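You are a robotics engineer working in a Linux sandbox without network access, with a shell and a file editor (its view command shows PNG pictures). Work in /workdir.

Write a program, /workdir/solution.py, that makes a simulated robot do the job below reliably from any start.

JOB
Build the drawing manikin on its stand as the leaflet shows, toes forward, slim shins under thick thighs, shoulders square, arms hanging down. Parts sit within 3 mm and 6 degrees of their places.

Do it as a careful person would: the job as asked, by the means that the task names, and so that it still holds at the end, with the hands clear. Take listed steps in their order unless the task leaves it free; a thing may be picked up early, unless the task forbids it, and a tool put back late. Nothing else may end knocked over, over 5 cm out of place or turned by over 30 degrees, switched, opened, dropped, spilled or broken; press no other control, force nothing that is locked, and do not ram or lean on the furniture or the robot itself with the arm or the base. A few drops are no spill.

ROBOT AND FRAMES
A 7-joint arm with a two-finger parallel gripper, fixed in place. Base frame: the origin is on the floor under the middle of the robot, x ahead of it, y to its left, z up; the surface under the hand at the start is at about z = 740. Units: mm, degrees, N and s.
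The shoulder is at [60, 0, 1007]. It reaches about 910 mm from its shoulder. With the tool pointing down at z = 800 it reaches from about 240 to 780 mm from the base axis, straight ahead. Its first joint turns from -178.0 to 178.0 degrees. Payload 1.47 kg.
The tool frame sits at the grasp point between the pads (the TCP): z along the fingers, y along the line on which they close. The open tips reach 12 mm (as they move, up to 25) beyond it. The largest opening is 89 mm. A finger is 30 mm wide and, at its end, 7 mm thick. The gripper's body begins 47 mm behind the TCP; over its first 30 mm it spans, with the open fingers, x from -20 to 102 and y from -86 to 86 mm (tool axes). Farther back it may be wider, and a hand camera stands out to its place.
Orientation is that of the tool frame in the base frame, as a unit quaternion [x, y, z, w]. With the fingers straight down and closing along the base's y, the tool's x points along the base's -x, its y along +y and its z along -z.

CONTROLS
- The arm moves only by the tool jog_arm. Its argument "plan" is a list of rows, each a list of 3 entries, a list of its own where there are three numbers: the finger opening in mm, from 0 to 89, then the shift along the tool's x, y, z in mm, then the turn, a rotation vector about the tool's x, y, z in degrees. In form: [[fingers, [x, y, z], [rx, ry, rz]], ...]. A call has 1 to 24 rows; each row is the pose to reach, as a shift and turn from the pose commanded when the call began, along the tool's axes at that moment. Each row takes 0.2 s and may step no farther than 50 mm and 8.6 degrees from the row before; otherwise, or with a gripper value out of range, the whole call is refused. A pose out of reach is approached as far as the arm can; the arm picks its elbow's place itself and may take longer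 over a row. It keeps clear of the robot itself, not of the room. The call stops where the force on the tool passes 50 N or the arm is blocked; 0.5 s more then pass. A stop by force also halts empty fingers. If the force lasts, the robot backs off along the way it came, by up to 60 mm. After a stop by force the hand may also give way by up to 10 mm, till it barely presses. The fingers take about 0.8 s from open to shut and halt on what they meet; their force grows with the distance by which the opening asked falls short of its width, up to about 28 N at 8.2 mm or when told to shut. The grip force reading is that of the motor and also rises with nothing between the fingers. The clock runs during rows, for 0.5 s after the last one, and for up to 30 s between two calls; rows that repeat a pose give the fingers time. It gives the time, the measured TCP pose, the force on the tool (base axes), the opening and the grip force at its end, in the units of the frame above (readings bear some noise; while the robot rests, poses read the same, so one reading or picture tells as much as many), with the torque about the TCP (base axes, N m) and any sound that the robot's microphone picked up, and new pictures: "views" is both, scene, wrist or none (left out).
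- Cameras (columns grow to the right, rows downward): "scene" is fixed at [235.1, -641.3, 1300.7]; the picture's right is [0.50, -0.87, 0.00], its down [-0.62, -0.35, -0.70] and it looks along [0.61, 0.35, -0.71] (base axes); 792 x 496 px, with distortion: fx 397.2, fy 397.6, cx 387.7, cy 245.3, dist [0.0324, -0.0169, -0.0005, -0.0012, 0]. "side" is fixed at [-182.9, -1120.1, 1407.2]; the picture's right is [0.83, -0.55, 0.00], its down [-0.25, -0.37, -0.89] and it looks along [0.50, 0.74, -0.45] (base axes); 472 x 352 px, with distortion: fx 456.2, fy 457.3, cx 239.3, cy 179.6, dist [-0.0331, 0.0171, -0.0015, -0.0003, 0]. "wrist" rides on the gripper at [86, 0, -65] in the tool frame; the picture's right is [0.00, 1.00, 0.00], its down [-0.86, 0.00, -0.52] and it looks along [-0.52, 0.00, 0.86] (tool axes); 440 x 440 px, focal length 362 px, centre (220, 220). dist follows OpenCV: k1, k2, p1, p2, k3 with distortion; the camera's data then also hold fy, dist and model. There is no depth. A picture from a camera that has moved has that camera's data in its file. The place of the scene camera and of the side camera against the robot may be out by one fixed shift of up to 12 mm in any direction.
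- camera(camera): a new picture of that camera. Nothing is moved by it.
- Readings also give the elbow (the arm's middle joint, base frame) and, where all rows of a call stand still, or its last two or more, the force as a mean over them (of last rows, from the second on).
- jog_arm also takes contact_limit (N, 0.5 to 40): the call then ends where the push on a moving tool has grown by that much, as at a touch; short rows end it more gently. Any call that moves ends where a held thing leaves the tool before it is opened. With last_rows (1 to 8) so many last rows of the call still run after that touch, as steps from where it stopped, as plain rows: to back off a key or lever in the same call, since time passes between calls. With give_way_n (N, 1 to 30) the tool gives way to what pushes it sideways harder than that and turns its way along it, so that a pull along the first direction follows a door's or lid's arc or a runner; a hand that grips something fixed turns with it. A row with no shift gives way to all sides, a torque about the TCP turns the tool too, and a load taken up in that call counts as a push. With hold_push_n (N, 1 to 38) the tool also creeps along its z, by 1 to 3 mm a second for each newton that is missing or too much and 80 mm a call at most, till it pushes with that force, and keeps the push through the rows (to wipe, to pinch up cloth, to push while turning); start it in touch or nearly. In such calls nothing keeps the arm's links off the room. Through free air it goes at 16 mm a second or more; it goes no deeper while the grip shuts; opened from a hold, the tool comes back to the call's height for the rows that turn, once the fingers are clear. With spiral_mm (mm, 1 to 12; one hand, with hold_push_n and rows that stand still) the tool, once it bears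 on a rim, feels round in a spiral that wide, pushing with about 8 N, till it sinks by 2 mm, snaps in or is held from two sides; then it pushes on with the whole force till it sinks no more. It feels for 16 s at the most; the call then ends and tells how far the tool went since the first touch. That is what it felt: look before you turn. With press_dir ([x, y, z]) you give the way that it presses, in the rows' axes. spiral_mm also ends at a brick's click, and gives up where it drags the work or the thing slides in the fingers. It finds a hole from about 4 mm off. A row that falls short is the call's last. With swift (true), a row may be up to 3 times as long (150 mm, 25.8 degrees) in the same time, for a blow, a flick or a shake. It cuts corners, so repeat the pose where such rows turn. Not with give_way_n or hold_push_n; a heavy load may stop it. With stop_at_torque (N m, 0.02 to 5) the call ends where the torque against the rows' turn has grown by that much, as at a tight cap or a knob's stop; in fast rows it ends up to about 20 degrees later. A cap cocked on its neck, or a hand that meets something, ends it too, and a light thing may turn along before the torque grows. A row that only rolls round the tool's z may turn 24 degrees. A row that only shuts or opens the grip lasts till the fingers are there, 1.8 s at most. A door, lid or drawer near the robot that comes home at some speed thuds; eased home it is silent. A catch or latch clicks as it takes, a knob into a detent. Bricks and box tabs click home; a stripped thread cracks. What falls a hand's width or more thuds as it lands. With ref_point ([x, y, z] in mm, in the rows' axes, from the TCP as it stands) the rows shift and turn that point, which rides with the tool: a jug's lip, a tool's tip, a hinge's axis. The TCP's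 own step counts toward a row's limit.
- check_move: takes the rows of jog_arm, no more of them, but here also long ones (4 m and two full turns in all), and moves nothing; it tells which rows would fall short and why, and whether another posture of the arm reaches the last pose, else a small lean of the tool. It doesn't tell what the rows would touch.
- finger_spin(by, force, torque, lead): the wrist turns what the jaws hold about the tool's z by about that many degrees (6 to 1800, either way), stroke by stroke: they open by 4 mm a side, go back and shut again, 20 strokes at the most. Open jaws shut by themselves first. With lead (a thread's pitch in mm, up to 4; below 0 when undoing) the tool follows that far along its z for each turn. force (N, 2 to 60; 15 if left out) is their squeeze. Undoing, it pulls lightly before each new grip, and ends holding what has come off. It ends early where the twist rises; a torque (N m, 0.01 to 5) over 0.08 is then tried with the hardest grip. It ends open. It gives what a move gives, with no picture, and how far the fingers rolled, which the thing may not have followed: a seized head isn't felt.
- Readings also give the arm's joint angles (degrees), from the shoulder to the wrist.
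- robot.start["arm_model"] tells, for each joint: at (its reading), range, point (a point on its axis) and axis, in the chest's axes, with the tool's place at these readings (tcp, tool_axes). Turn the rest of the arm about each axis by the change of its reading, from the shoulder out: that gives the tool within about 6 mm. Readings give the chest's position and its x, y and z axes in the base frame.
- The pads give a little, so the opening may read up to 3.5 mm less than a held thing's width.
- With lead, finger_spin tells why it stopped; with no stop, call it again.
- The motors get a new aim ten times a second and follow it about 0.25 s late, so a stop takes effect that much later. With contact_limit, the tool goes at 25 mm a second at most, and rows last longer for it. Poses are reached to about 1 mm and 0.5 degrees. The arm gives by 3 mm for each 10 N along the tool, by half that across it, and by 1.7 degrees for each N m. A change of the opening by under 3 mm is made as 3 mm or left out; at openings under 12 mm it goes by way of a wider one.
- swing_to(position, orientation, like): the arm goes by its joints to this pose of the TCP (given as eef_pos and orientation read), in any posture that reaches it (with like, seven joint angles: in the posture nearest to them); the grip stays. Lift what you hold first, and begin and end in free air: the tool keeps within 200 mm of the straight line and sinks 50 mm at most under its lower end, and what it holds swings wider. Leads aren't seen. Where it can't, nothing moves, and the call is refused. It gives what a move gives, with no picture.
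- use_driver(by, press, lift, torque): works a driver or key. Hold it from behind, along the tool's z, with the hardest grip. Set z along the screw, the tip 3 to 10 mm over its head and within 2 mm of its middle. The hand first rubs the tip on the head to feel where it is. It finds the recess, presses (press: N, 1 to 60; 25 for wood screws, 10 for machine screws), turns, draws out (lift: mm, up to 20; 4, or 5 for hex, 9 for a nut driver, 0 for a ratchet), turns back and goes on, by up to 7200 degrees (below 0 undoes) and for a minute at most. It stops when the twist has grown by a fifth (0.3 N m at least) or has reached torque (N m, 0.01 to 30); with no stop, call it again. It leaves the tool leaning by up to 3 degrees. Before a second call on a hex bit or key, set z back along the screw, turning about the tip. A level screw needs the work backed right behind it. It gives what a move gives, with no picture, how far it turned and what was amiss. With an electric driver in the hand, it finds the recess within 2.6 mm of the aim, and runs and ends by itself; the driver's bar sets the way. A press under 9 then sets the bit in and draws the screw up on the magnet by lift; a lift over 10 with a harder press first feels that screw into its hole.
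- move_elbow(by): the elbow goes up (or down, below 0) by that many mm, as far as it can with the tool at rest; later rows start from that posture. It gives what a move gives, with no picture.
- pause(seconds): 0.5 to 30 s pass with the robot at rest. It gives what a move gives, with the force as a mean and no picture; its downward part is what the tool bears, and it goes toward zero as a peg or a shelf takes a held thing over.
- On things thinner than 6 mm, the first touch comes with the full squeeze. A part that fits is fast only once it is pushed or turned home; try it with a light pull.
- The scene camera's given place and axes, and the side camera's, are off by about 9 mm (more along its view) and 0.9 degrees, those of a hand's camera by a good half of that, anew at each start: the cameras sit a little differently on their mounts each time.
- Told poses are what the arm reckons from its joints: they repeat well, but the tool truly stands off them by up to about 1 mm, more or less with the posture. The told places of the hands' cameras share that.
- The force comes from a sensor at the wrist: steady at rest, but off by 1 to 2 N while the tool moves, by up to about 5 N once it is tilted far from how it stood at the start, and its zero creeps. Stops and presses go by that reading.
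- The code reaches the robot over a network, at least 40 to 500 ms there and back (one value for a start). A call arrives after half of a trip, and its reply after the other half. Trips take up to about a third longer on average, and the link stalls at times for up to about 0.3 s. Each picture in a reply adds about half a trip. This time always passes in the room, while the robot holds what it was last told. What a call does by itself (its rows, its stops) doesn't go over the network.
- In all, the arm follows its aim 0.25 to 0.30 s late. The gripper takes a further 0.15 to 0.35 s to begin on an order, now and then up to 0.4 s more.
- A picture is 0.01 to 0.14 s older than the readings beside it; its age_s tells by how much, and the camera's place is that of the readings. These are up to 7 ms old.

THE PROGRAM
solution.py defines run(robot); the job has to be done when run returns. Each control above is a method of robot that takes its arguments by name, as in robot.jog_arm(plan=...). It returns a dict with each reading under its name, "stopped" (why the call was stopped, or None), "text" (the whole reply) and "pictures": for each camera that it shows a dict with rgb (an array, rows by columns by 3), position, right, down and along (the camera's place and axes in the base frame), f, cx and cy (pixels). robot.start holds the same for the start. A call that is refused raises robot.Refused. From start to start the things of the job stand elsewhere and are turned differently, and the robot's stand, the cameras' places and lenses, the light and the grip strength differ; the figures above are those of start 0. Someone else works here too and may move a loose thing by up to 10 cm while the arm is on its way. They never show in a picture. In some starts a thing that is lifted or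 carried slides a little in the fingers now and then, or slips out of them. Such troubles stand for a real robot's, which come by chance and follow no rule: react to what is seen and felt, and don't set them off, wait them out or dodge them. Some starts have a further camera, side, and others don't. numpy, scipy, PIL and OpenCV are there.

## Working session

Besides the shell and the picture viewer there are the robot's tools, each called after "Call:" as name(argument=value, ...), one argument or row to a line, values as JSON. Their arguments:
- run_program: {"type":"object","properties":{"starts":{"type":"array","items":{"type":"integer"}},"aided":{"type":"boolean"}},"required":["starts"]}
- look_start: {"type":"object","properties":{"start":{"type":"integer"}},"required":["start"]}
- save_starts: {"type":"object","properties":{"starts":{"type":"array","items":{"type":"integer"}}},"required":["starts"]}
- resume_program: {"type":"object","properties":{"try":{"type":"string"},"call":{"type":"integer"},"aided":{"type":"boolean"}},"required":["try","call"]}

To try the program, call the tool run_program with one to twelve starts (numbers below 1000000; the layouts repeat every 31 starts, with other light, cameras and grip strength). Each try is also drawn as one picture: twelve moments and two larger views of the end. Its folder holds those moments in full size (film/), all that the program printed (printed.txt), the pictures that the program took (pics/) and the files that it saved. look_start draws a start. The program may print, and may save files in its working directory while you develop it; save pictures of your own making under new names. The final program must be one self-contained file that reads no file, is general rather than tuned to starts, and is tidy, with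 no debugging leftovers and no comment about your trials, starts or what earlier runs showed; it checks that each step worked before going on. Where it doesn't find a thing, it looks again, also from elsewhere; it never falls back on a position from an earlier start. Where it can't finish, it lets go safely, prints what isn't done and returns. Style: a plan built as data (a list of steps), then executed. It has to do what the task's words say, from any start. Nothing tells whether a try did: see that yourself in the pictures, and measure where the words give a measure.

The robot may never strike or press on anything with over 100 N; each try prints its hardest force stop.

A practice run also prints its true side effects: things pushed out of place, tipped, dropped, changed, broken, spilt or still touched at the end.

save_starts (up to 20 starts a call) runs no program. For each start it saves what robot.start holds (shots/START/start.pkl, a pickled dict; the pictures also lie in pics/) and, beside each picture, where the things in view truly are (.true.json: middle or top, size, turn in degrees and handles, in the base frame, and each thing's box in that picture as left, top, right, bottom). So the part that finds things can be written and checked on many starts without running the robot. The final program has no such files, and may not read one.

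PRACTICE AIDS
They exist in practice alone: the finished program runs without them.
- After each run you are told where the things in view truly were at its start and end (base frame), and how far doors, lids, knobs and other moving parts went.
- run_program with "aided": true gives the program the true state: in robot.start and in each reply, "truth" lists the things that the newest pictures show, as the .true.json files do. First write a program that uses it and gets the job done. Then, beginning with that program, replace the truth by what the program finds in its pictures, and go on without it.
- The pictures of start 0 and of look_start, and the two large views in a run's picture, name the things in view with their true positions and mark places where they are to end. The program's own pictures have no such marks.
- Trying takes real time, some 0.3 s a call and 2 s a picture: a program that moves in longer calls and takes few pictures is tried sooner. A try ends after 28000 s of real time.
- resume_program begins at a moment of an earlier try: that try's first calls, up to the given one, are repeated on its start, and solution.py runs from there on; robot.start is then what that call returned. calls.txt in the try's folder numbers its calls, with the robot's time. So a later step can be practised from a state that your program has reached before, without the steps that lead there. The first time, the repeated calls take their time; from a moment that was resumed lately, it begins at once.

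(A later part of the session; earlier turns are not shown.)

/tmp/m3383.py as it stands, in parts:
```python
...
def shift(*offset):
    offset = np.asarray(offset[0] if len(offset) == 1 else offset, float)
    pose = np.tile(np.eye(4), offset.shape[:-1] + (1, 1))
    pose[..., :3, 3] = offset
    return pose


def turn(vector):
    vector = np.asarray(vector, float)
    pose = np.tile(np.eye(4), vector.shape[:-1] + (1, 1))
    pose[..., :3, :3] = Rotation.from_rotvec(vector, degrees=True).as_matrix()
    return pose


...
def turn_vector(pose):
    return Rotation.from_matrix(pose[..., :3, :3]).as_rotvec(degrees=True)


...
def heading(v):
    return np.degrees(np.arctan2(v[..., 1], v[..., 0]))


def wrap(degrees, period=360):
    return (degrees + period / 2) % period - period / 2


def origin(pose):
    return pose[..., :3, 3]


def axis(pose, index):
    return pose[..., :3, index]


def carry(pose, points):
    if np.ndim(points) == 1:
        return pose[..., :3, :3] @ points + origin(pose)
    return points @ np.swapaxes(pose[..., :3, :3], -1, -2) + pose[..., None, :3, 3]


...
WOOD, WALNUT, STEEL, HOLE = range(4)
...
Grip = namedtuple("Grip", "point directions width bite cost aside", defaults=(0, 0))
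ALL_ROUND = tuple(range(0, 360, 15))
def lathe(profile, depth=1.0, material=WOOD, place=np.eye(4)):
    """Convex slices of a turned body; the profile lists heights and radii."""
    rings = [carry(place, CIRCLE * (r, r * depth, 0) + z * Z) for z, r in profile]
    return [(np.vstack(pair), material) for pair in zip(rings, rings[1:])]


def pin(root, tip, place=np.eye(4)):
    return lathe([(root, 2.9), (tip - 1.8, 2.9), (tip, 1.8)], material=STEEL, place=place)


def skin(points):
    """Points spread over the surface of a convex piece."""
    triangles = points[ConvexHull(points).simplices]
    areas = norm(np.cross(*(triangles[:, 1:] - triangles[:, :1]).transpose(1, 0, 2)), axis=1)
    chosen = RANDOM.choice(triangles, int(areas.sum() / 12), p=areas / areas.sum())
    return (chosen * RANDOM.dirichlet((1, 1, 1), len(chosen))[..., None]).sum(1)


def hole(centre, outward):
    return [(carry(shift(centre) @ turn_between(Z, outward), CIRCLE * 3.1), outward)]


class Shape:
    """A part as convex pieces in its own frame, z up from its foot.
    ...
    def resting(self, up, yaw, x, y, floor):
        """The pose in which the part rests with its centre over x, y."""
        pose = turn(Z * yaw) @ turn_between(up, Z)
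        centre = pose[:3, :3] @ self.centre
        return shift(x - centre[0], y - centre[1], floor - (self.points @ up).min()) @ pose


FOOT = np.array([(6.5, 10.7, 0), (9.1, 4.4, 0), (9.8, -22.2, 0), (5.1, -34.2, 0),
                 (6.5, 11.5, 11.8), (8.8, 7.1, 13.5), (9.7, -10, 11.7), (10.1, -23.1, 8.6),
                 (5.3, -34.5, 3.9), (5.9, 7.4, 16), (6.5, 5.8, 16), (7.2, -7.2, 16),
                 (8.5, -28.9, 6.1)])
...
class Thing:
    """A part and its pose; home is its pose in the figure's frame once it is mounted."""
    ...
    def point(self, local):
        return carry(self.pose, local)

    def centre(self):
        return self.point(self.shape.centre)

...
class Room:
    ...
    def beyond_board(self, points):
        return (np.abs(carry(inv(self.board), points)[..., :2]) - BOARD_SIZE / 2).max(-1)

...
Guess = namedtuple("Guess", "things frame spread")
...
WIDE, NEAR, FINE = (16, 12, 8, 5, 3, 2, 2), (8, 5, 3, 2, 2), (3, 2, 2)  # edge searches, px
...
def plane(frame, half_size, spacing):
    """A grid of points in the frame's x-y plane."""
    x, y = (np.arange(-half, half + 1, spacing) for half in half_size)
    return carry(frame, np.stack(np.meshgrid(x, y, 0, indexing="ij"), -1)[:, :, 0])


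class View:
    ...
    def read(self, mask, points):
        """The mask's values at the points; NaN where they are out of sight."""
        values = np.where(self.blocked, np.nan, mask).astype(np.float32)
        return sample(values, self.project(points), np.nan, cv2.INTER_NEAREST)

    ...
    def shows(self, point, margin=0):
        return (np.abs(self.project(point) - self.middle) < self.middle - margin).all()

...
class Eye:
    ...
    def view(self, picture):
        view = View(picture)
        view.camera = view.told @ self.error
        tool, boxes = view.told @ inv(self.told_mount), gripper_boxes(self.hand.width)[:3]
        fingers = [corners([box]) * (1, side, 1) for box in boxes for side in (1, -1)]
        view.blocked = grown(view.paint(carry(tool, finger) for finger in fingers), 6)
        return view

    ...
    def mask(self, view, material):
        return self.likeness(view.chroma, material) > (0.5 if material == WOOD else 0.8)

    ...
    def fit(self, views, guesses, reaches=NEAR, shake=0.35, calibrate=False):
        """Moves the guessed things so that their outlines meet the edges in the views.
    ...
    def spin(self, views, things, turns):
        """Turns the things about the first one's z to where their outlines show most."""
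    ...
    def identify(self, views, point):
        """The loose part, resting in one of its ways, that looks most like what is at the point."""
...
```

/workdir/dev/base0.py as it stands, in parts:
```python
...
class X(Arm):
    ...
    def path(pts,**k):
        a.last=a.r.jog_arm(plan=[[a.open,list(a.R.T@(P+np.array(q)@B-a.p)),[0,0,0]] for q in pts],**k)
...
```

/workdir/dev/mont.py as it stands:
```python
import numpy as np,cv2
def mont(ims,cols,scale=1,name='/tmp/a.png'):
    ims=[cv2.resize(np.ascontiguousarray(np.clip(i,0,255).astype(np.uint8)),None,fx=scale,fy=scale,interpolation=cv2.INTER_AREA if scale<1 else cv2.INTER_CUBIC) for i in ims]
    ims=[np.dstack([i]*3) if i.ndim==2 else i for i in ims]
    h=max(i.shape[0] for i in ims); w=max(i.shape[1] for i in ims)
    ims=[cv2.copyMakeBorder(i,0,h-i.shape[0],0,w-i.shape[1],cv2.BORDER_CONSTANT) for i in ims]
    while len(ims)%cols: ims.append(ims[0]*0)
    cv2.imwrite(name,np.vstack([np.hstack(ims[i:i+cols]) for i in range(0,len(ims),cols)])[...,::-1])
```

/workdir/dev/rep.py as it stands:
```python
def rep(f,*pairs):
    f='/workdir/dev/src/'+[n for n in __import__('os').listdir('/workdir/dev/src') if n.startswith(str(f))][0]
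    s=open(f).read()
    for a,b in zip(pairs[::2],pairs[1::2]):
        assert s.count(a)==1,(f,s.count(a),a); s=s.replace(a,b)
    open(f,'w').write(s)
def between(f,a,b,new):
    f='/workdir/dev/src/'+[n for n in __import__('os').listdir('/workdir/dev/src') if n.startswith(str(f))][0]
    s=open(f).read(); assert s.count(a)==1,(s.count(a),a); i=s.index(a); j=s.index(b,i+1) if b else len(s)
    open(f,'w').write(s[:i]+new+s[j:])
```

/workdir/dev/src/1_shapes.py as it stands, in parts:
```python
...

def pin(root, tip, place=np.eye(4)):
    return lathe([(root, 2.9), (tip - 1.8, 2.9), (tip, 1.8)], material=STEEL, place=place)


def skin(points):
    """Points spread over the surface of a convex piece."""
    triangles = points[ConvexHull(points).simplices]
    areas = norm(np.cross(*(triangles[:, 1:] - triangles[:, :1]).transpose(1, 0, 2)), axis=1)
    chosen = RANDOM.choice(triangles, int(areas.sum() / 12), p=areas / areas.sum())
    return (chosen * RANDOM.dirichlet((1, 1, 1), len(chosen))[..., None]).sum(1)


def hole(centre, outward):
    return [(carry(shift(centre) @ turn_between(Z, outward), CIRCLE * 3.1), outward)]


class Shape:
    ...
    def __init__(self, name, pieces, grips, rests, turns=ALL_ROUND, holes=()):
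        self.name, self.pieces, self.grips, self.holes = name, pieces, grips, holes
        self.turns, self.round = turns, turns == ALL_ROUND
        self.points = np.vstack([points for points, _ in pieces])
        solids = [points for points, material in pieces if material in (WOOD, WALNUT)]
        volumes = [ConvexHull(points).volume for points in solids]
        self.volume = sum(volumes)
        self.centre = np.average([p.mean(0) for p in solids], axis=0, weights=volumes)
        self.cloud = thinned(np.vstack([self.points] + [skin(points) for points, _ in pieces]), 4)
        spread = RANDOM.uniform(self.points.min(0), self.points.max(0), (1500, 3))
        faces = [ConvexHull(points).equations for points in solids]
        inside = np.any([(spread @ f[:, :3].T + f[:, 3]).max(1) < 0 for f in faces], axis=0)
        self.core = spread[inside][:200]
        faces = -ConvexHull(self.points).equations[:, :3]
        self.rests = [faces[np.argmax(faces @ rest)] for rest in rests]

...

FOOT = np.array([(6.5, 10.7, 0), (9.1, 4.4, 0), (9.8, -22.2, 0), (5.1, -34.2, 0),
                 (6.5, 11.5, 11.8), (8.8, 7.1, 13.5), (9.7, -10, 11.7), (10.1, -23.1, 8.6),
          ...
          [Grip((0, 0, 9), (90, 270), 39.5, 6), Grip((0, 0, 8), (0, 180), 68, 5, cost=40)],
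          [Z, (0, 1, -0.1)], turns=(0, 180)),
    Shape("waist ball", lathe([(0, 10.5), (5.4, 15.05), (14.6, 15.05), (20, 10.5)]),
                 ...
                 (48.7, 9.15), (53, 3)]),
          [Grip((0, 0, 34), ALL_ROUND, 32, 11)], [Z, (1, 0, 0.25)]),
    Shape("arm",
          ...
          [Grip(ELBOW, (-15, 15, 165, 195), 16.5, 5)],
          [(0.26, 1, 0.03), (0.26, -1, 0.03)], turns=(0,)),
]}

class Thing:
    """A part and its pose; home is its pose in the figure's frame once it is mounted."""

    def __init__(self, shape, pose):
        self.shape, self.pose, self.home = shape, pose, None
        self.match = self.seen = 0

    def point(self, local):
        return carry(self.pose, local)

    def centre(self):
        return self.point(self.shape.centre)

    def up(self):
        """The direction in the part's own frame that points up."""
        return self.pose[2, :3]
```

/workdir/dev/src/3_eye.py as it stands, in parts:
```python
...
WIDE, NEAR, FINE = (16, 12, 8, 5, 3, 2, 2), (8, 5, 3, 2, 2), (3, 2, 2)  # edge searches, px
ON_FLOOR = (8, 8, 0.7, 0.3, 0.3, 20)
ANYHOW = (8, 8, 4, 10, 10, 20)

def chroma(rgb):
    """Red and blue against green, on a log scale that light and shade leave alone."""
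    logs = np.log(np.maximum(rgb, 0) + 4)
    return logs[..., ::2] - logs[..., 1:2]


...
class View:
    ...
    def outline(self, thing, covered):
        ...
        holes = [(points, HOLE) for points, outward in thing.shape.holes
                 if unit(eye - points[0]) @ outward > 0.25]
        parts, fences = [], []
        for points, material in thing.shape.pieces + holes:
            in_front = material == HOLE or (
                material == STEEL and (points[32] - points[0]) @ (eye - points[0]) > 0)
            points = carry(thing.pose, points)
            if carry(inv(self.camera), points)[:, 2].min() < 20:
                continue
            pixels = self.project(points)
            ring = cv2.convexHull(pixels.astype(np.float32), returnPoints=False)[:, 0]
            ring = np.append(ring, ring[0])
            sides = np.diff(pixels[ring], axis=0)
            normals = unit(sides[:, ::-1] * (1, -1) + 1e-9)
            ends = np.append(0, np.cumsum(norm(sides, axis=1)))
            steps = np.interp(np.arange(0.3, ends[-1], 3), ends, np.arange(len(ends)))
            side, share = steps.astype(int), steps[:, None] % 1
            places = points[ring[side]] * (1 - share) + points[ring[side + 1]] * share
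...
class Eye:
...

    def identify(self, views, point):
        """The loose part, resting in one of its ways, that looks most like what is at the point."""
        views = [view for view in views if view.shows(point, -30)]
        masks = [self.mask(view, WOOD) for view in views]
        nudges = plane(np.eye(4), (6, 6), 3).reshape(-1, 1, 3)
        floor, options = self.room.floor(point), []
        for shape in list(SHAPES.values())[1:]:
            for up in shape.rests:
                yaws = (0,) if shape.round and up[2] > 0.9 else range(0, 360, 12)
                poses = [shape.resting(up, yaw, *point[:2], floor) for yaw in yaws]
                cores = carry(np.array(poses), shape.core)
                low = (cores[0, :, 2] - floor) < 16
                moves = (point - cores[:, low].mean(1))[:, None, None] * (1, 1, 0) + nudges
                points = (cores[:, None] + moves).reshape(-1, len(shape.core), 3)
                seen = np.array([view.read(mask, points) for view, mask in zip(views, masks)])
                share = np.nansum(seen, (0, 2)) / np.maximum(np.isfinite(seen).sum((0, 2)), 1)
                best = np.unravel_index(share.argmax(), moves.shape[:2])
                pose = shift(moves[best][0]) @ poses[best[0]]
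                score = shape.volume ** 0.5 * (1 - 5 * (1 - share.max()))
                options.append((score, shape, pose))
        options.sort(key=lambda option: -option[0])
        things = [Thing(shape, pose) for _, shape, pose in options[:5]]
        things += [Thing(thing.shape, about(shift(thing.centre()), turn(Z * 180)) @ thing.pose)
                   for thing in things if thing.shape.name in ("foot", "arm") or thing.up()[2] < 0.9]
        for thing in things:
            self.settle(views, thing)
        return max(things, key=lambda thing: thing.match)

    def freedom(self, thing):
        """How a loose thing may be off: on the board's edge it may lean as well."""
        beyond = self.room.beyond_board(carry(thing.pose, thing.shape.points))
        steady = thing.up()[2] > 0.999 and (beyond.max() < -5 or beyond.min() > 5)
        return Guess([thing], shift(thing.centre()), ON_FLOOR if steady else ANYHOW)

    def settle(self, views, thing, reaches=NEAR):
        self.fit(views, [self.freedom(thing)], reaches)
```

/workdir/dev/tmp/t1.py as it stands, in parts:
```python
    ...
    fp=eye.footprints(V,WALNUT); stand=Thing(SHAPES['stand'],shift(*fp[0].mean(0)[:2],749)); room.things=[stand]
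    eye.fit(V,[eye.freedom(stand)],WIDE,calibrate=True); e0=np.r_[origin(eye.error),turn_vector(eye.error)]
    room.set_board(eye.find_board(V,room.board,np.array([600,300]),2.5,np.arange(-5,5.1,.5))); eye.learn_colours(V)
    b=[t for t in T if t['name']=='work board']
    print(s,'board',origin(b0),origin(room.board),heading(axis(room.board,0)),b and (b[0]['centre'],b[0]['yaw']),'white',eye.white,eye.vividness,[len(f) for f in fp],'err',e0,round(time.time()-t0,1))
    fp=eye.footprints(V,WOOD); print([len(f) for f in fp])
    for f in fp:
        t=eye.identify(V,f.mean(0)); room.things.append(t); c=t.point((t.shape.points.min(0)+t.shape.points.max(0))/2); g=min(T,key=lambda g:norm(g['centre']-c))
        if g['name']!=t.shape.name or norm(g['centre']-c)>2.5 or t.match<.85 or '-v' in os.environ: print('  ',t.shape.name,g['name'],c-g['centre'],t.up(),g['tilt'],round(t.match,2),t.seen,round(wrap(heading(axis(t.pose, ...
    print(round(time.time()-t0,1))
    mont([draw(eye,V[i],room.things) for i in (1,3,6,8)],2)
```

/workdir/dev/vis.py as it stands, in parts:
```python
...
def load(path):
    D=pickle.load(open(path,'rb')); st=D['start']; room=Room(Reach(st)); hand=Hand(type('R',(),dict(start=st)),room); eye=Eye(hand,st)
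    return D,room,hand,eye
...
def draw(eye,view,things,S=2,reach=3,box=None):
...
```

View /tmp/a.png

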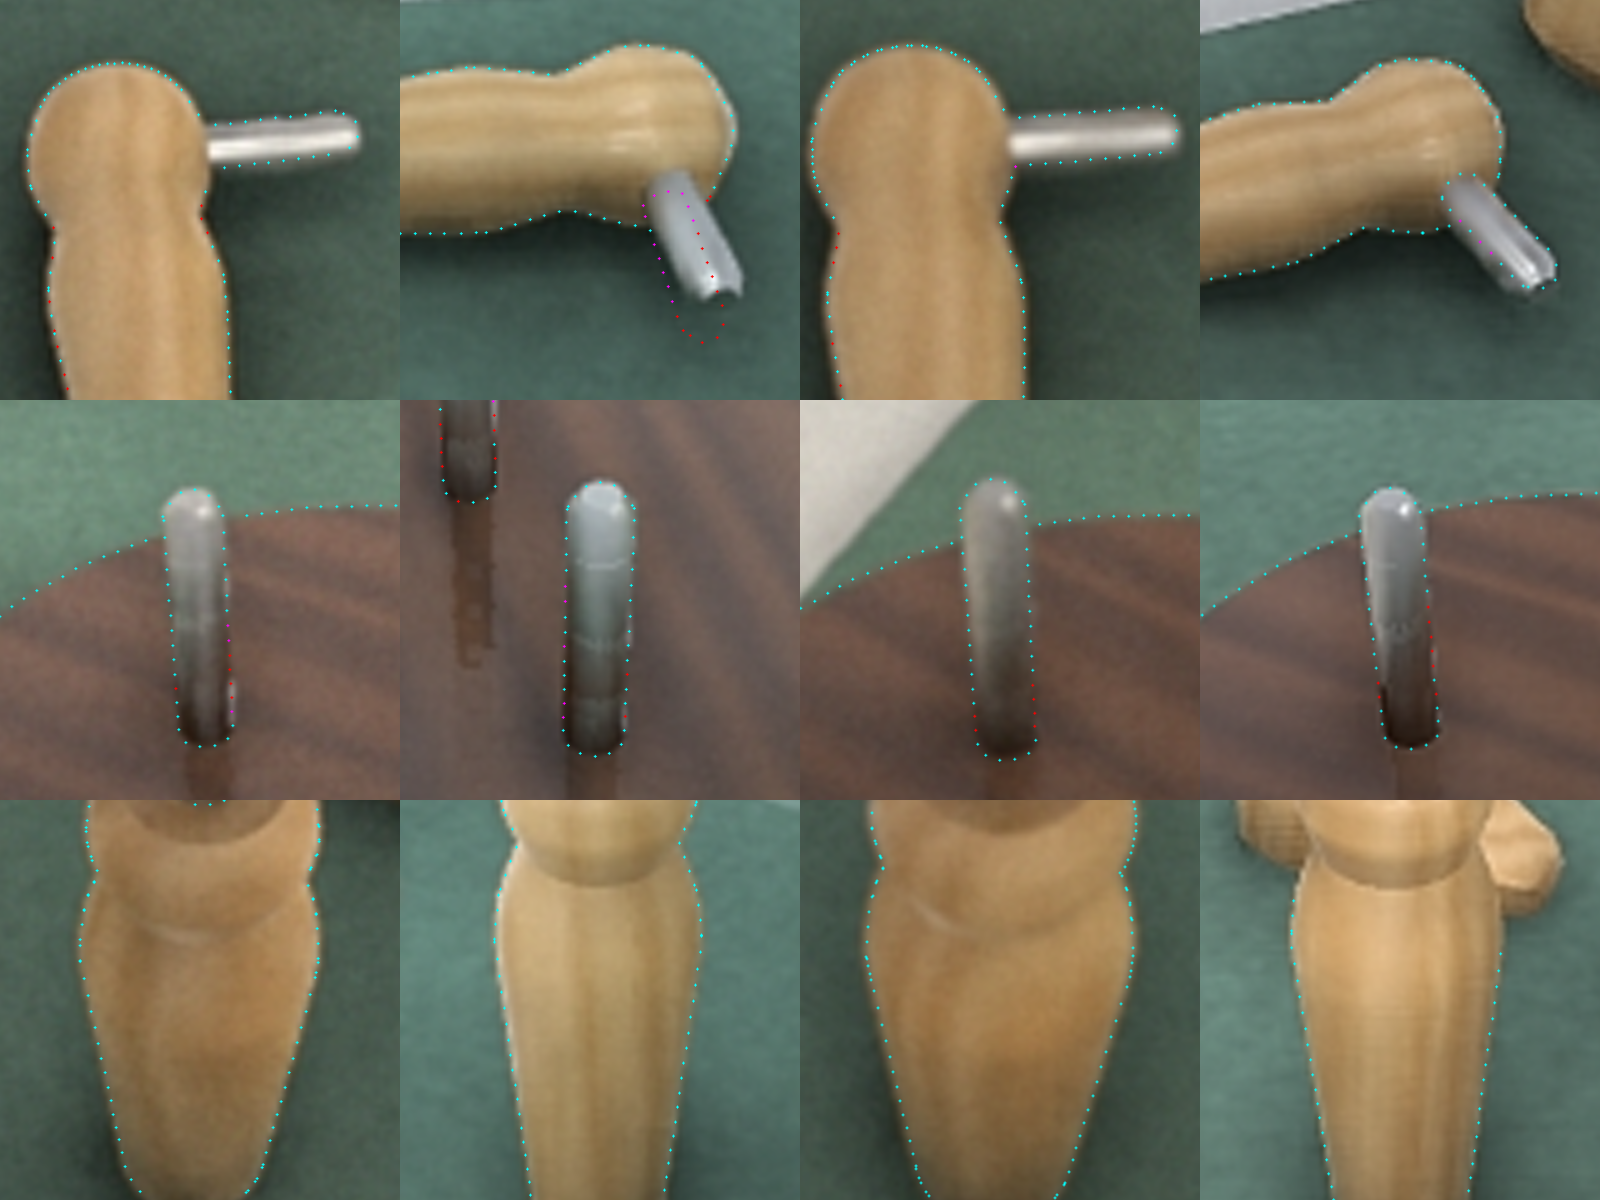

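```bash
cd /workdir/dev; export OMP_NUM_THREADS=1; python - <<'E'
from rep import *
between(1,"FOOT = np.array(","class Thing:",'''FOOT = np.array([(6.5, 11.4, 0), (9.3, 4.7, 0), (10.1, -23.5, 0), (5.4, -35.2, 0),
                 (6.6, 11.9, 11.6), (9.1, 7.2, 13.8), (9.4, -10.2, 12.6), (10.5, -23.7, 8.3),
                 (4.9, -35, 4.2), (6.3, 8.1, 16), (6.8, 5.8, 16), (7.7, -7.5, 16)])
SHOULDER = np.array([31.4, 0, 47.0])    # the hole in the chest
ARM_PIN = np.array([-27.0, 0, 127.0])   # the tip of an arm's pin
ELBOW = np.array([0, 0, 73.0])          # where the fingers fit between arm and waist

SHAPES = {shape.name: shape for shape in [
    Shape("stand",
          lathe([(0, 52.6), (3.4, 57.7), (12.2, 58.1), (20, 52.2)], material=WALNUT)
          + pin(20, 50, place=shift(20, 0, 0)) + pin(20, 50, place=shift(-20, 0, 0)),
          [Grip((0, 0, 38), (0, 180), 46, 13)], [Z], turns=(0, 180)),
    Shape("foot", [(np.vstack([FOOT, FOOT * (-1, 1, 1)]), WOOD)],
          [Grip((0, 0, 6), (0, 180), 20, 3, aside=10),
           Grip((0, -10, 7), (0, 180), 21, 4, cost=25),
           Grip((0, -11.5, 3), (90, 270), 47, 4, cost=60)],
          [Z, X, -X, (0, 0.25, -1)], turns=(0,), holes=hole((0, 0, 16), Z) + hole((0, 0, 0), -Z)),
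    Shape("shin",
          lathe([(0, 6.85), (3.4, 7.95), (44.6, 10.95), (49.3, 10.45), (57.3, 7.85), (62.8, 9.7),
                 (66.9, 9.1), (70, 6.9)]) + pin(70, 84),
          [Grip((0, 0, 46), ALL_ROUND, 22, 10)], [Z, (1, 0, -0.07), (1, 0, 0.07)]),
    Shape("thigh",
          lathe([(0, 8.85), (3.55, 10), (49.9, 14.2), (54.1, 13.65), (61.9, 10.1), (68.7, 12.4),
                 (74.2, 11.6), (78, 8.9)]) + pin(78, 92),
          [Grip((0, 0, 51), ALL_ROUND, 28.5, 10)], [Z, (1, 0, -0.09), (1, 0, 0.1)]),
    Shape("hips",
          lathe([(0, 30.6), (2.3, 33.8), (4, 35.1), (19.4, 32.7), (34, 23.4)], 0.586) + pin(34, 68),
          [Grip((0, 0, 9), (90, 270), 40, 6), Grip((0, 0, 8), (0, 180), 69, 5, cost=40)],
          [Z, (0, 1, 0.1)], turns=(0, 180)),
    Shape("waist ball", lathe([(0, 10.7), (4.9, 15.35), (14.6, 15.5), (20, 11.2)]),
          [Grip((0, 0, 10), ALL_ROUND, 31, 7)], [Z, X],
          holes=hole((0, 0, 20), Z) + hole((0, 0, 0), -Z)),
    Shape("chest",
          lathe([(0, 19.6), (2.4, 22.5), (10, 25.3), (35.6, 31.6), (40.7, 31.8), (53.7, 31.45),
                 (62, 20.4)], 0.648) + pin(62, 76),
          [Grip((0, 0, 44), (90, 270), 40.5, 16), Grip((0, 0, 44), (0, 180), 63, 12, cost=40)],
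          [Z, (0, 1, -0.16), Y], turns=(0, 180),
          holes=hole(SHOULDER, X) + hole(SHOULDER * (-1, 1, 1), -X)),
    Shape("head",
          lathe([(0, 8), (9.8, 7.6), (15.9, 11.9), (31.6, 15.85), (36.7, 15.9), (44.9, 13.85),
                 (47.6, 12.1), (53, 5.3)]),
          [Grip((0, 0, 34), ALL_ROUND, 32, 10)], [Z, (1, 0, -0.25)]),
    Shape("arm",
          lathe([(0, 2.2), (6, 6.75), (15.4, 7.25), (24, 5.2), (55.1, 8.35), (59.3, 8.15),
                 (67.8, 6.2), (72.9, 7.5), (78.2, 6.6), (107.5, 9.45), (117.8, 7.65),
                 (125.1, 10.2), (128, 10.2), (132.9, 8.65), (136.5, 3.1)])
          + pin(9.5, -ARM_PIN[0], 2.6, shift(0, 0, ARM_PIN[2]) @ turn(-90 * Y)),
          [Grip(ELBOW, (-15, 15, 165, 195), 16.5, 5)],
          [(-0.26, 1, -0.03), (-0.26, -1, -0.03)], turns=(0,)),
]}


''')
between(1,"def pin(","def skin(",'''def pin(root, tip, radius=2.95, place=np.eye(4)):
    return lathe([(root, radius), (tip - 1.8, radius), (tip, radius - 1.1)], 1, STEEL, place)


''')
rep(1,"CIRCLE * 3.1)","CIRCLE * 3.05)")
E
cat > /tmp/t.py <<'E'
import sys; sys.path.insert(0,'/workdir/dev')
from vis import *
for n,s in SHAPES.items():
    print(n,s.centre,[ (r.round(2).tolist(), s.points[np.argsort(s.points@r)[:3]].round().tolist()) for r in s.rests[n!='arm':]])
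E
python /tmp/t.py
```

```text
stand [-0.   -0.    9.91] []
foot [ 0.   -7.17  8.21] [([1.0, -0.04, -0.01], [[-9.0, 5.0, 0.0], [-9.0, 7.0, 14.0], [-10.0, -24.0, 8.0]]), ([-1.0, -0.04, -0.01], [[9.0, 5.0, 0.0], [9.0, 7.0, 14.0], [10.0, -24.0, 8.0]]), ([0.0, 0.39, -0.92], [[8.0, -8.0, 16.0], [5.0, -35.0, 4.0], [-5.0, -35.0, 4.0]])]
shin [-0.   -0.   34.98] [([0.99, 0.1, -0.07], [[-11.0, -2.0, 45.0], [-11.0, 0.0, 45.0], [-11.0, -2.0, 45.0]]), ([0.99, -0.1, 0.07], [[-8.0, 0.0, 3.0], [-8.0, 2.0, 3.0], [-8.0, 2.0, 3.0]])]
thigh [-0.   -0.   38.92] [([0.99, -0.1, -0.09], [[-14.0, 0.0, 50.0], [-14.0, 3.0, 50.0], [-14.0, 0.0, 50.0]]), ([0.99, 0.1, 0.09], [[-14.0, -3.0, 50.0], [-14.0, 0.0, 50.0], [-14.0, 0.0, 50.0]])]
hips [-0.   0.  15.6] [([-0.06, 0.99, -0.09], [[-0.0, -21.0, 4.0], [7.0, -20.0, 4.0], [7.0, -20.0, 4.0]])]
waist ball [-0.    0.   10.04] [([1.0, -0.1, 0.02], [[-15.0, 0.0, 5.0], [-15.0, 3.0, 5.0], [-15.0, 0.0, 5.0]])]
chest [-0.   -0.   32.78] [([0.06, 1.0, -0.02], [[-6.0, -20.0, 54.0], [-6.0, -20.0, 54.0], [-6.0, -20.0, 41.0]]), ([0.06, 1.0, -0.02], [[-6.0, -20.0, 54.0], [-6.0, -20.0, 54.0], [-6.0, -20.0, 41.0]])]
head [-0.    0.   29.63] [([0.97, 0.1, -0.24], [[-14.0, 0.0, 45.0], [-14.0, -3.0, 45.0], [-16.0, 0.0, 37.0]])]
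arm [-0.   -0.   77.22] [([-0.29, 0.96, -0.0], [[4.0, -9.0, 128.0], [2.0, -10.0, 128.0], [4.0, -9.0, 128.0]]), ([-0.29, -0.96, 0.0], [[4.0, 9.0, 125.0], [2.0, 10.0, 125.0], [2.0, 10.0, 125.0]])]
```

```bash
cd /workdir/dev; export OMP_NUM_THREADS=1; python - <<'E'
from rep import *
rep(1,"(0, 0.25, -1)]","-Z]","[Z, (1, 0, -0.07), (1, 0, 0.07)]","[Z, (1, 0, 0.07)]","[Z, (1, 0, -0.09), (1, 0, 0.1)]","[Z, (1, 0, 0.09)]","[Z, (0, 1, 0.1)]","[Z, (0, 1, -0.1)]","[Z, (0, 1, -0.16), Y]","[Z, (0, 1, 0.16)]","(1, 0, -0.25)","(1, 0, 0.25)","[(-0.26, 1, -0.03), (-0.26, -1, -0.03)]","[(0.26, 1, 0.03), (0.26, -1, 0.03)]")
between(3,"    def identify(self",None,'''    def identify(self, views, point):
        """The loose part, resting in one of its ways, that looks most like what is at the point."""
        views = [view for view in views if view.shows(point, 10)]
        views = sorted(views, key=lambda view: norm(origin(view.camera) - point))[:6]
        masks = [self.mask(view, WOOD) for view in views]
        nudges = plane(np.eye(4), (5, 5), 2.5).reshape(-1, 1, 3)
        floor, options = self.room.floor(point), []
        for shape in list(SHAPES.values())[1:]:
            for up in shape.rests:
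                yaws = (0,) if shape.round and up[2] > 0.9 else range(0, 360, 9)
                poses = np.array([shape.resting(up, yaw, *point[:2], floor) for yaw in yaws])
                cores = carry(poses, shape.core[:100])
                low = np.abs(cores[0, :, 2] - floor - 8) < 6
                moves = (point - cores[:, low].mean(1))[:, None, None] * (1, 1, 0) + nudges
                points = (cores[:, None] + moves).reshape(-1, 100, 3)
                seen = np.array([view.read(mask, points) for view, mask in zip(views, masks)])
                shares = np.nansum(seen, (0, 2)) / np.maximum(np.isfinite(seen).sum((0, 2)), 1)
                shares = shares.reshape(moves.shape[:2])
                best = shares.max(1).argmax()
                for yaw in {best, (best + len(yaws) // 2) % len(yaws)}:
                    score = shape.volume ** 0.5 * (1 - 5 * (1 - shares[yaw].max()))
                    pose = shift(moves[yaw, shares[yaw].argmax(), 0]) @ poses[yaw]
                    options.append((score, Thing(shape, pose)))
        things = []
        for _, thing in sorted(options, key=lambda option: -option[0])[:10]:
            self.fit(views, [self.freedom(thing)])
            things.append(thing)
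            if self.credit(thing) > 0.88:
                break
        return max(things, key=self.credit)

    def credit(self, thing):
        """A loose thing's match, less if it floats or lies in an unusual way."""
        points = carry(thing.pose, thing.shape.points)
        gap = (points[:, 2] - self.room.floor(points)).min()
        usual = thing.shape.name == "arm" or thing.up()[2] > 0.8
        return thing.match - 0.03 * max(abs(gap) - 2, 0) - (0 if usual else 0.12)

    def freedom(self, thing):
        """How a loose thing may be off: on the board's edge it may lean as well."""
        points = carry(thing.pose, thing.shape.points)
        beyond = self.room.beyond_board(points[points[:, 2] < points[:, 2].min() + 12])
        lean = 0.3 if thing.up()[2] > 0.999 else 2
        if beyond.max() > -4 and beyond.min() < 4:
            return Guess([thing], shift(thing.centre()), (8, 8, 4, 10, 10, 20))
        return Guess([thing], shift(thing.centre()), (8, 8, 0.7, lean, lean, 20))
''')
between(3,"ON_FLOOR = ","\n\ndef chroma","")
s=open('tmp/t1.py').read()
s=s.replace("eye.fit(V,[eye.freedom(stand)],WIDE,calibrate=True);","V2=[eye.view(l['pic']) for l in L if l['tag']=='stand' and norm(l['pic']['position']-stand.centre())>200]; V=V+V2; eye.fit(V,[eye.freedom(stand)],WIDE,calibrate=True); eye.spin(V2,[stand],range(0,180,3)); eye.fit(V,[eye.freedom(stand)],FINE,calibrate=True); print('stand yaw',wrap(heading(axis(stand.pose,0))-[t for t in T if t['name']=='stand'][0]['yaw'],180).round(1),np.r_[origin(E:=inv(pickle.load(open(f'/workdir/dev/tmp/init{s}.pkl','rb'))[0])@eye.error),turn_vector(E)]);")
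s=s.replace("or t.match<.85","or t.match<.8").replace("    print(s,'board'","    print(s,[len(f) for f in fp]) or 0 and print(s,'board'")
open('tmp/t1.py','w').write(s)
E
(python tmp/t1.py 30 8 9 3 > /tmp/o1 &  python tmp/t1.py 21 13 1 4 > /tmp/o2; wait); cat /tmp/o1 /tmp/o2
```

```text
stand yaw -0.0 [-0.48 -0.22 -0.16 -0.06  0.07  0.05]
30 [1440, 58]
[334, 305, 269, 213, 128, 127, 106, 67, 48, 45, 37, 22]
   arm arm [-10.94  12.35  -1.44] [ 0.31 -0.95  0.03] 88 0.92 339.0 180
   arm arm [ 2.24  0.53 -1.2 ] [ 0.26 -0.97  0.03] 88 0.94 362.0 0
21.7
stand yaw 0.9 [ 0.68 -1.1   1.41 -0.06 -0.12 -0.12]
8 [1491, 49]
[301, 241, 228, 199, 111, 110, 92, 59, 51, 41, 32, 9, 9]
   hips hips [ 2.9   0.29 -2.43] [0. 0. 1.] 0 0.88 620.0 0
   arm arm [-9.5  11.08 -3.65] [ 0.31 -0.95  0.03] 88 0.91 321.0 180
   arm arm [ 2.66 -0.78 -2.02] [ 0.27 -0.96  0.03] 88 0.9 353.0 0
   waist ball waist ball [ 2.43 -0.07 -1.72] [-0. -0.  1.] 0 0.96 337.0 -133
   foot foot [ 2.17 -0.37 -1.4 ] [ 0. -0.  1.] 0 0.93 256.0 0
   thigh thigh [ 1.34  0.91 -2.38] [ 0.   -0.01  1.  ] 0 0.97 298.0 5
   shin shin [ 2.35  0.45 -1.82] [-0.   -0.01  1.  ] 0 0.89 311.0 -4
   shin shin [ 2.31  0.36 -0.33] [ 0. -0.  1.] 0 0.77 223.0 161
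   foot foot [  3.79 159.04  -9.05] [-0.  0.  1.] 0 0.29 56.0 93
23.8
stand yaw 0.5 [ 0.27 -1.42  2.4  -0.05 -0.01  0.03]
9 [1345, 12, 9]
[356, 285, 270, 193, 119, 115, 91, 56, 51, 49, 40, 39, 36]
   hips hips [-1.72 -0.81 -1.9 ] [0. 0. 1.] 0 0.97 551.0 0
   arm arm [-1.07 15.73 -3.65] [ 0.3  -0.95  0.03] 88 0.93 455.0 179
   arm arm [-1.29 -0.95 -2.92] [ 0.26 -0.97  0.03] 88 0.92 290.0 -1
   chest chest [-2.41 -0.79 -2.52] [0.01 0.   1.  ] 0 0.92 508.0 0
   waist ball waist ball [-1.67 -0.85 -1.73] [ 0. -0.  1.] 0 1.0 323.0 -100
   foot foot [-0.56 -0.14 -2.55] [-0.03  0.31  0.95] 17 0.9 104.0 2
   thigh thigh [-0.72 -1.5  -1.89] [-0. -0.  1.] 0 0.97 407.0 25
   waist ball leaflet [ -53.97 -112.62 -123.01] [-0.  0.  1.] 0 0.3 108.0 83
19.2
stand yaw 0.0 [-0.51 -0.87  1.87 -0.02  0.1   0.15]
3 [1544, 45]
[341, 290, 227, 184, 107, 106, 95, 53, 52, 51, 36, 27]
   arm arm [-1.13  0.45 -2.67] [0.27 0.96 0.03] 88 0.94 373.0 1
   arm arm [-2.3   0.57 -2.87] [ 0.26 -0.97  0.03] 88 0.94 293.0 0
   chest chest [-2.11  0.95 -1.32] [-0. -0.  1.] 0 0.92 557.0 0
   shin shin [-1.97  0.3  -1.6 ] [0. 0. 1.] 0 0.98 376.0 -27
   shin shin [-2.6   0.09 -1.44] [0. 0. 1.] 0 0.92 211.0 -33
18.1
stand yaw -0.4 [-0.29 -0.07 -0.13 -0.02  0.03  0.03]
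21 [1523, 41]
[344, 276, 261, 252, 122, 108, 102, 49, 43, 39, 24, 20, 5]
   arm arm [-12.33  13.11  -1.18] [ 0.3  -0.95  0.02] 88 0.92 332.0 180
   foot foot [ 0.53  3.42 -4.83] [ 0.   -0.03 -1.  ] 17 0.75 235.0 -179
   foot stand [177.24  58.2  -23.83] [-1.   -0.04  0.01] 0 0.35 46.0 86
20.8
stand yaw -0.2 [-0.16 -0.06  0.39 -0.03  0.04  0.01]
13 [1425, 48, 31, 15, 7, 5]
[331, 228, 219, 167, 102, 100, 74, 43, 42, 31, 26, 23]
   hips hips [-2.22  1.27  0.31] [-0. -0.  1.] 0 0.98 580.0 0
   arm arm [-14.29  11.97  -1.07] [ 0.3  -0.95  0.03] 88 0.91 358.0 179
   arm arm [-2.15  0.93 -1.11] [ 0.28 -0.96  0.03] 88 0.89 339.0 -1
   foot foot [-2.97  0.82  0.87] [-0. -0.  1.] 0 0.99 215.0 0
   waist ball waist ball [-2.33  0.92  0.26] [-0.01 -0.    1.  ] 0 0.99 256.0 -168
   shin shin [-2.34  0.94 -0.02] [-0. -0.  1.] 0 0.96 403.0 -5
19.0
stand yaw 0.3 [ 0.18 -0.31  0.12 -0.05 -0.01 -0.02]
1 [1451, 64, 9, 8, 4]
[324, 262, 243, 169, 111, 108, 99, 49, 48, 40, 27, 26, 21]
   waist ball leaflet [  36.93 -115.74 -122.99] [-0.  0.  1.] 0 0.26 50.0 43
20.0
stand yaw -0.4 [-0.19 -0.84  1.67 -0.03 -0.   -0.02]
4 [1342]
[384, 275, 226, 191, 132, 90, 66, 56, 52, 41, 31, 27]
   arm arm [-0.78 -1.29 -2.66] [0.27 0.96 0.03] 88 0.96 359.0 0
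   arm arm [-0.62 -1.23 -3.01] [ 0.27 -0.96  0.03] 88 0.94 283.0 0
   waist ball head [ 6.95 -1.01 -2.8 ] [0. 0. 1.] 76 0.47 165.0 90
   shin shin [-1.33 -1.83 -1.33] [0. 0. 1.] 0 0.95 408.0 -165
18.4
```

```bash
cd /workdir/dev; export OMP_NUM_THREADS=1; python - <<'E'
from rep import *
between(3,"    def identify(self","    def credit(self",'''    def identify(self, views, point, shapes):
        """The loose part, resting in one of its ways, that looks most like what is at the point."""
        views = [view for view in views if view.shows(point, 10)]
        views = sorted(views, key=lambda view: norm(origin(view.camera) - point))[:6]
        masks = [self.mask(view, WOOD) for view in views]
        options = [list(self._placings(views, masks, point, shape)) for shape in shapes]
        things = []
        for placings in sorted(options, key=lambda placings: -max(p[0] for p in placings))[:5]:
            for _, thing in placings:
                self.fit(views, [self.freedom(thing)])
                things.append(thing)
            if max(map(self.credit, things)) > 0.85:
                break
        return max(things, key=self.credit)

    def _placings(self, views, masks, point, shape):
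        """For each of the shape's rests, where it is best covered by wood, and a score."""
        nudges = plane(np.eye(4), (6, 6), 3).reshape(-1, 1, 3)
        floor = self.room.floor(point)
        for up in shape.rests:
            yaws = (0,) if shape.round and up[2] > 0.9 else range(0, 360, 9)
            poses = np.array([shape.resting(up, yaw, *point[:2], floor) for yaw in yaws])
            cores = carry(poses, shape.core)
            low = np.abs(cores[0, :, 2] - floor - 8) < 7
            moves = (point - cores[:, low].mean(1))[:, None, None] * (1, 1, 0) + nudges
            points = (cores[:, None] + moves).reshape(-1, len(shape.core), 3)
            seen = np.array([view.read(mask, points) for view, mask in zip(views, masks)])
            shares = np.nansum(seen, (0, 2)) / np.maximum(np.isfinite(seen).sum((0, 2)), 1)
            shares = shares.reshape(moves.shape[:2])
            best = shares.max(1).argmax()
            for yaw in {best, (best + len(yaws) // 2) % len(yaws)}:
                pose = shift(moves[yaw, shares[yaw].argmax(), 0]) @ poses[yaw]
                yield shape.volume ** 0.5 * (5 * shares[yaw].max() - 4), Thing(shape, pose)

''')
rep(1,"spread[inside][:200]","spread[inside][:120]")
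s=open('tmp/t1.py').read()
s=s.replace("f.mean(0)); room","f.mean(0),list(SHAPES.values())[1:]); room").replace("norm(g['centre']-c)>2.5","norm(g['centre']-c)>4.5")
s=s.replace("    mont([draw","    continue\n    mont([draw")
s=s.replace("or '-v' in os.environ: print(","or '-v' in os.environ: mont([draw(eye,v,[t],4,2,400) for v in V if v.shows(t.centre(),10)],4,name=f'/tmp/b{s}{g[\"name\"][:2]}.png'); print(")
open('tmp/t1.py','w').write(s)
E
(python tmp/t1.py 30 8 9 3 > /tmp/o1 &  python tmp/t1.py 21 13 1 4 > /tmp/o2; wait); cat /tmp/o1 /tmp/o2 | grep -v "^stand\|^\["
```

```text
30 [1440, 58]
32.3
8 [1491, 49]
   shin shin [ 2.38  0.38 -0.43] [-0. -0.  1.] 0 0.74 227.0 151
   foot foot [  3.89 158.97  -9.04] [-0.  0.  1.] 0 0.3 56.0 93
33.7
9 [1345, 12, 9]
   waist ball leaflet [ -53.76 -112.68 -123.07] [-0.  0.  1.] 0 0.29 109.0 83
28.4
3 [1544, 45]
26.4
21 [1523, 41]
   head stand [156.48  50.91  -7.67] [ 0. -0.  1.] 0 0.29 58.0 84
30.3
13 [1425, 48, 31, 15, 7, 5]
   arm arm [  9.15 -10.53  -1.28] [0.3  0.95 0.03] 88 0.89 313.0 -180
26.9
1 [1451, 64, 9, 8, 4]
   foot leaflet [  46.78  -98.48 -124.85] [-0.  0.  1.] 0 0.16 50.0 -119
29.2
4 [1342]
27.1
```

```bash
cd /tmp; python -c "
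import cv2,numpy as np
a=cv2.imread('b13ar.png'); b=cv2.imread('b8sh.png'); print(a.shape,b.shape); cv2.imwrite('a.png',np.vstack([a,b]))"
```

```text
(400, 1600, 3) (3520, 7040, 3)Traceback (most recent call last):
  File "<string>", line 3, in <module>
    a=cv2.imread('b13ar.png'); b=cv2.imread('b8sh.png'); print(a.shape,b.shape); cv2.imwrite('a.png',np.vstack([a,b]))
                                                                                                     ~~~~~~~~~^^^^^^^
    return _nx.concatenate(arrs, 0, dtype=dtype, casting=casting)
           ~~~~~~~~~~~~~~~^^^^^^^^^^^^^^^^^^^^^^^^^^^^^^^^^^^^^^^
ValueError: all the input array dimensions except for the concatenation axis must match exactly, but along dimension 1, the array at index 0 has size 1600 and the array at index 1 has size 7040
```

View /tmp/a.png

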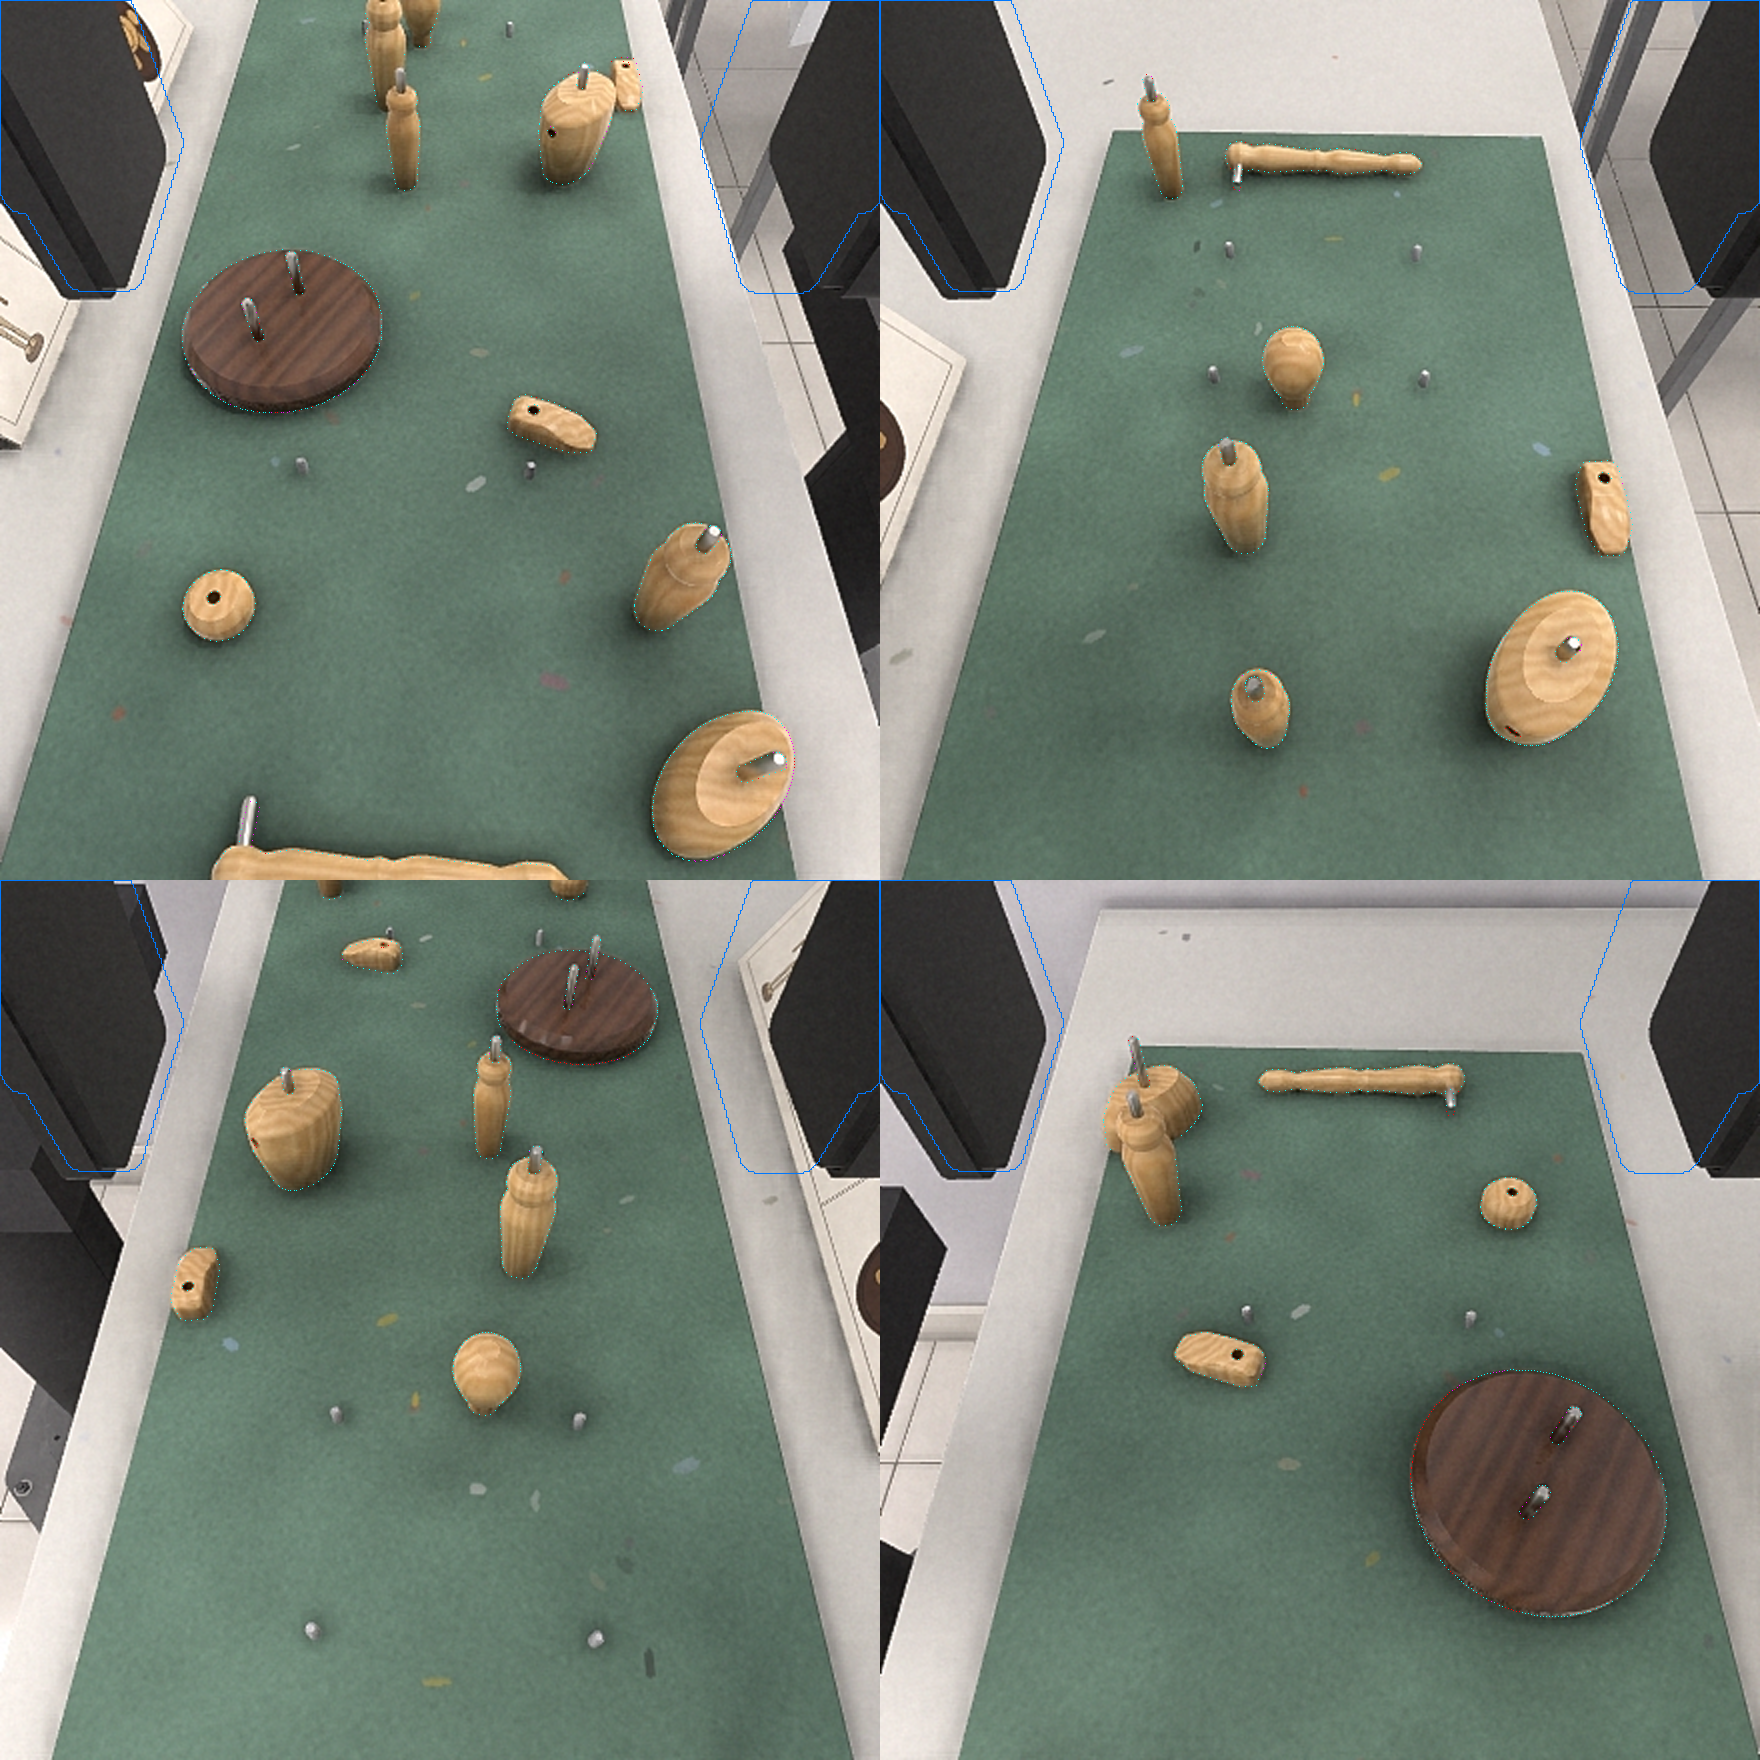

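```bash
cd /tmp; python -c "
import cv2,numpy as np
a=cv2.imread('b13ar.png'); b=cv2.imread('b8sh.png')
b=np.hstack([b[y:y+400,x:x+400] for y in (0,1760) for x in range(0,7040,1760) if b[y:y+400,x:x+400].any()][:4]); b=np.hstack([b,np.zeros((400,1600-b.shape[1],3),np.uint8)])
cv2.imwrite('a.png',np.vstack([a,b]))"
```

```text
(no output)
```

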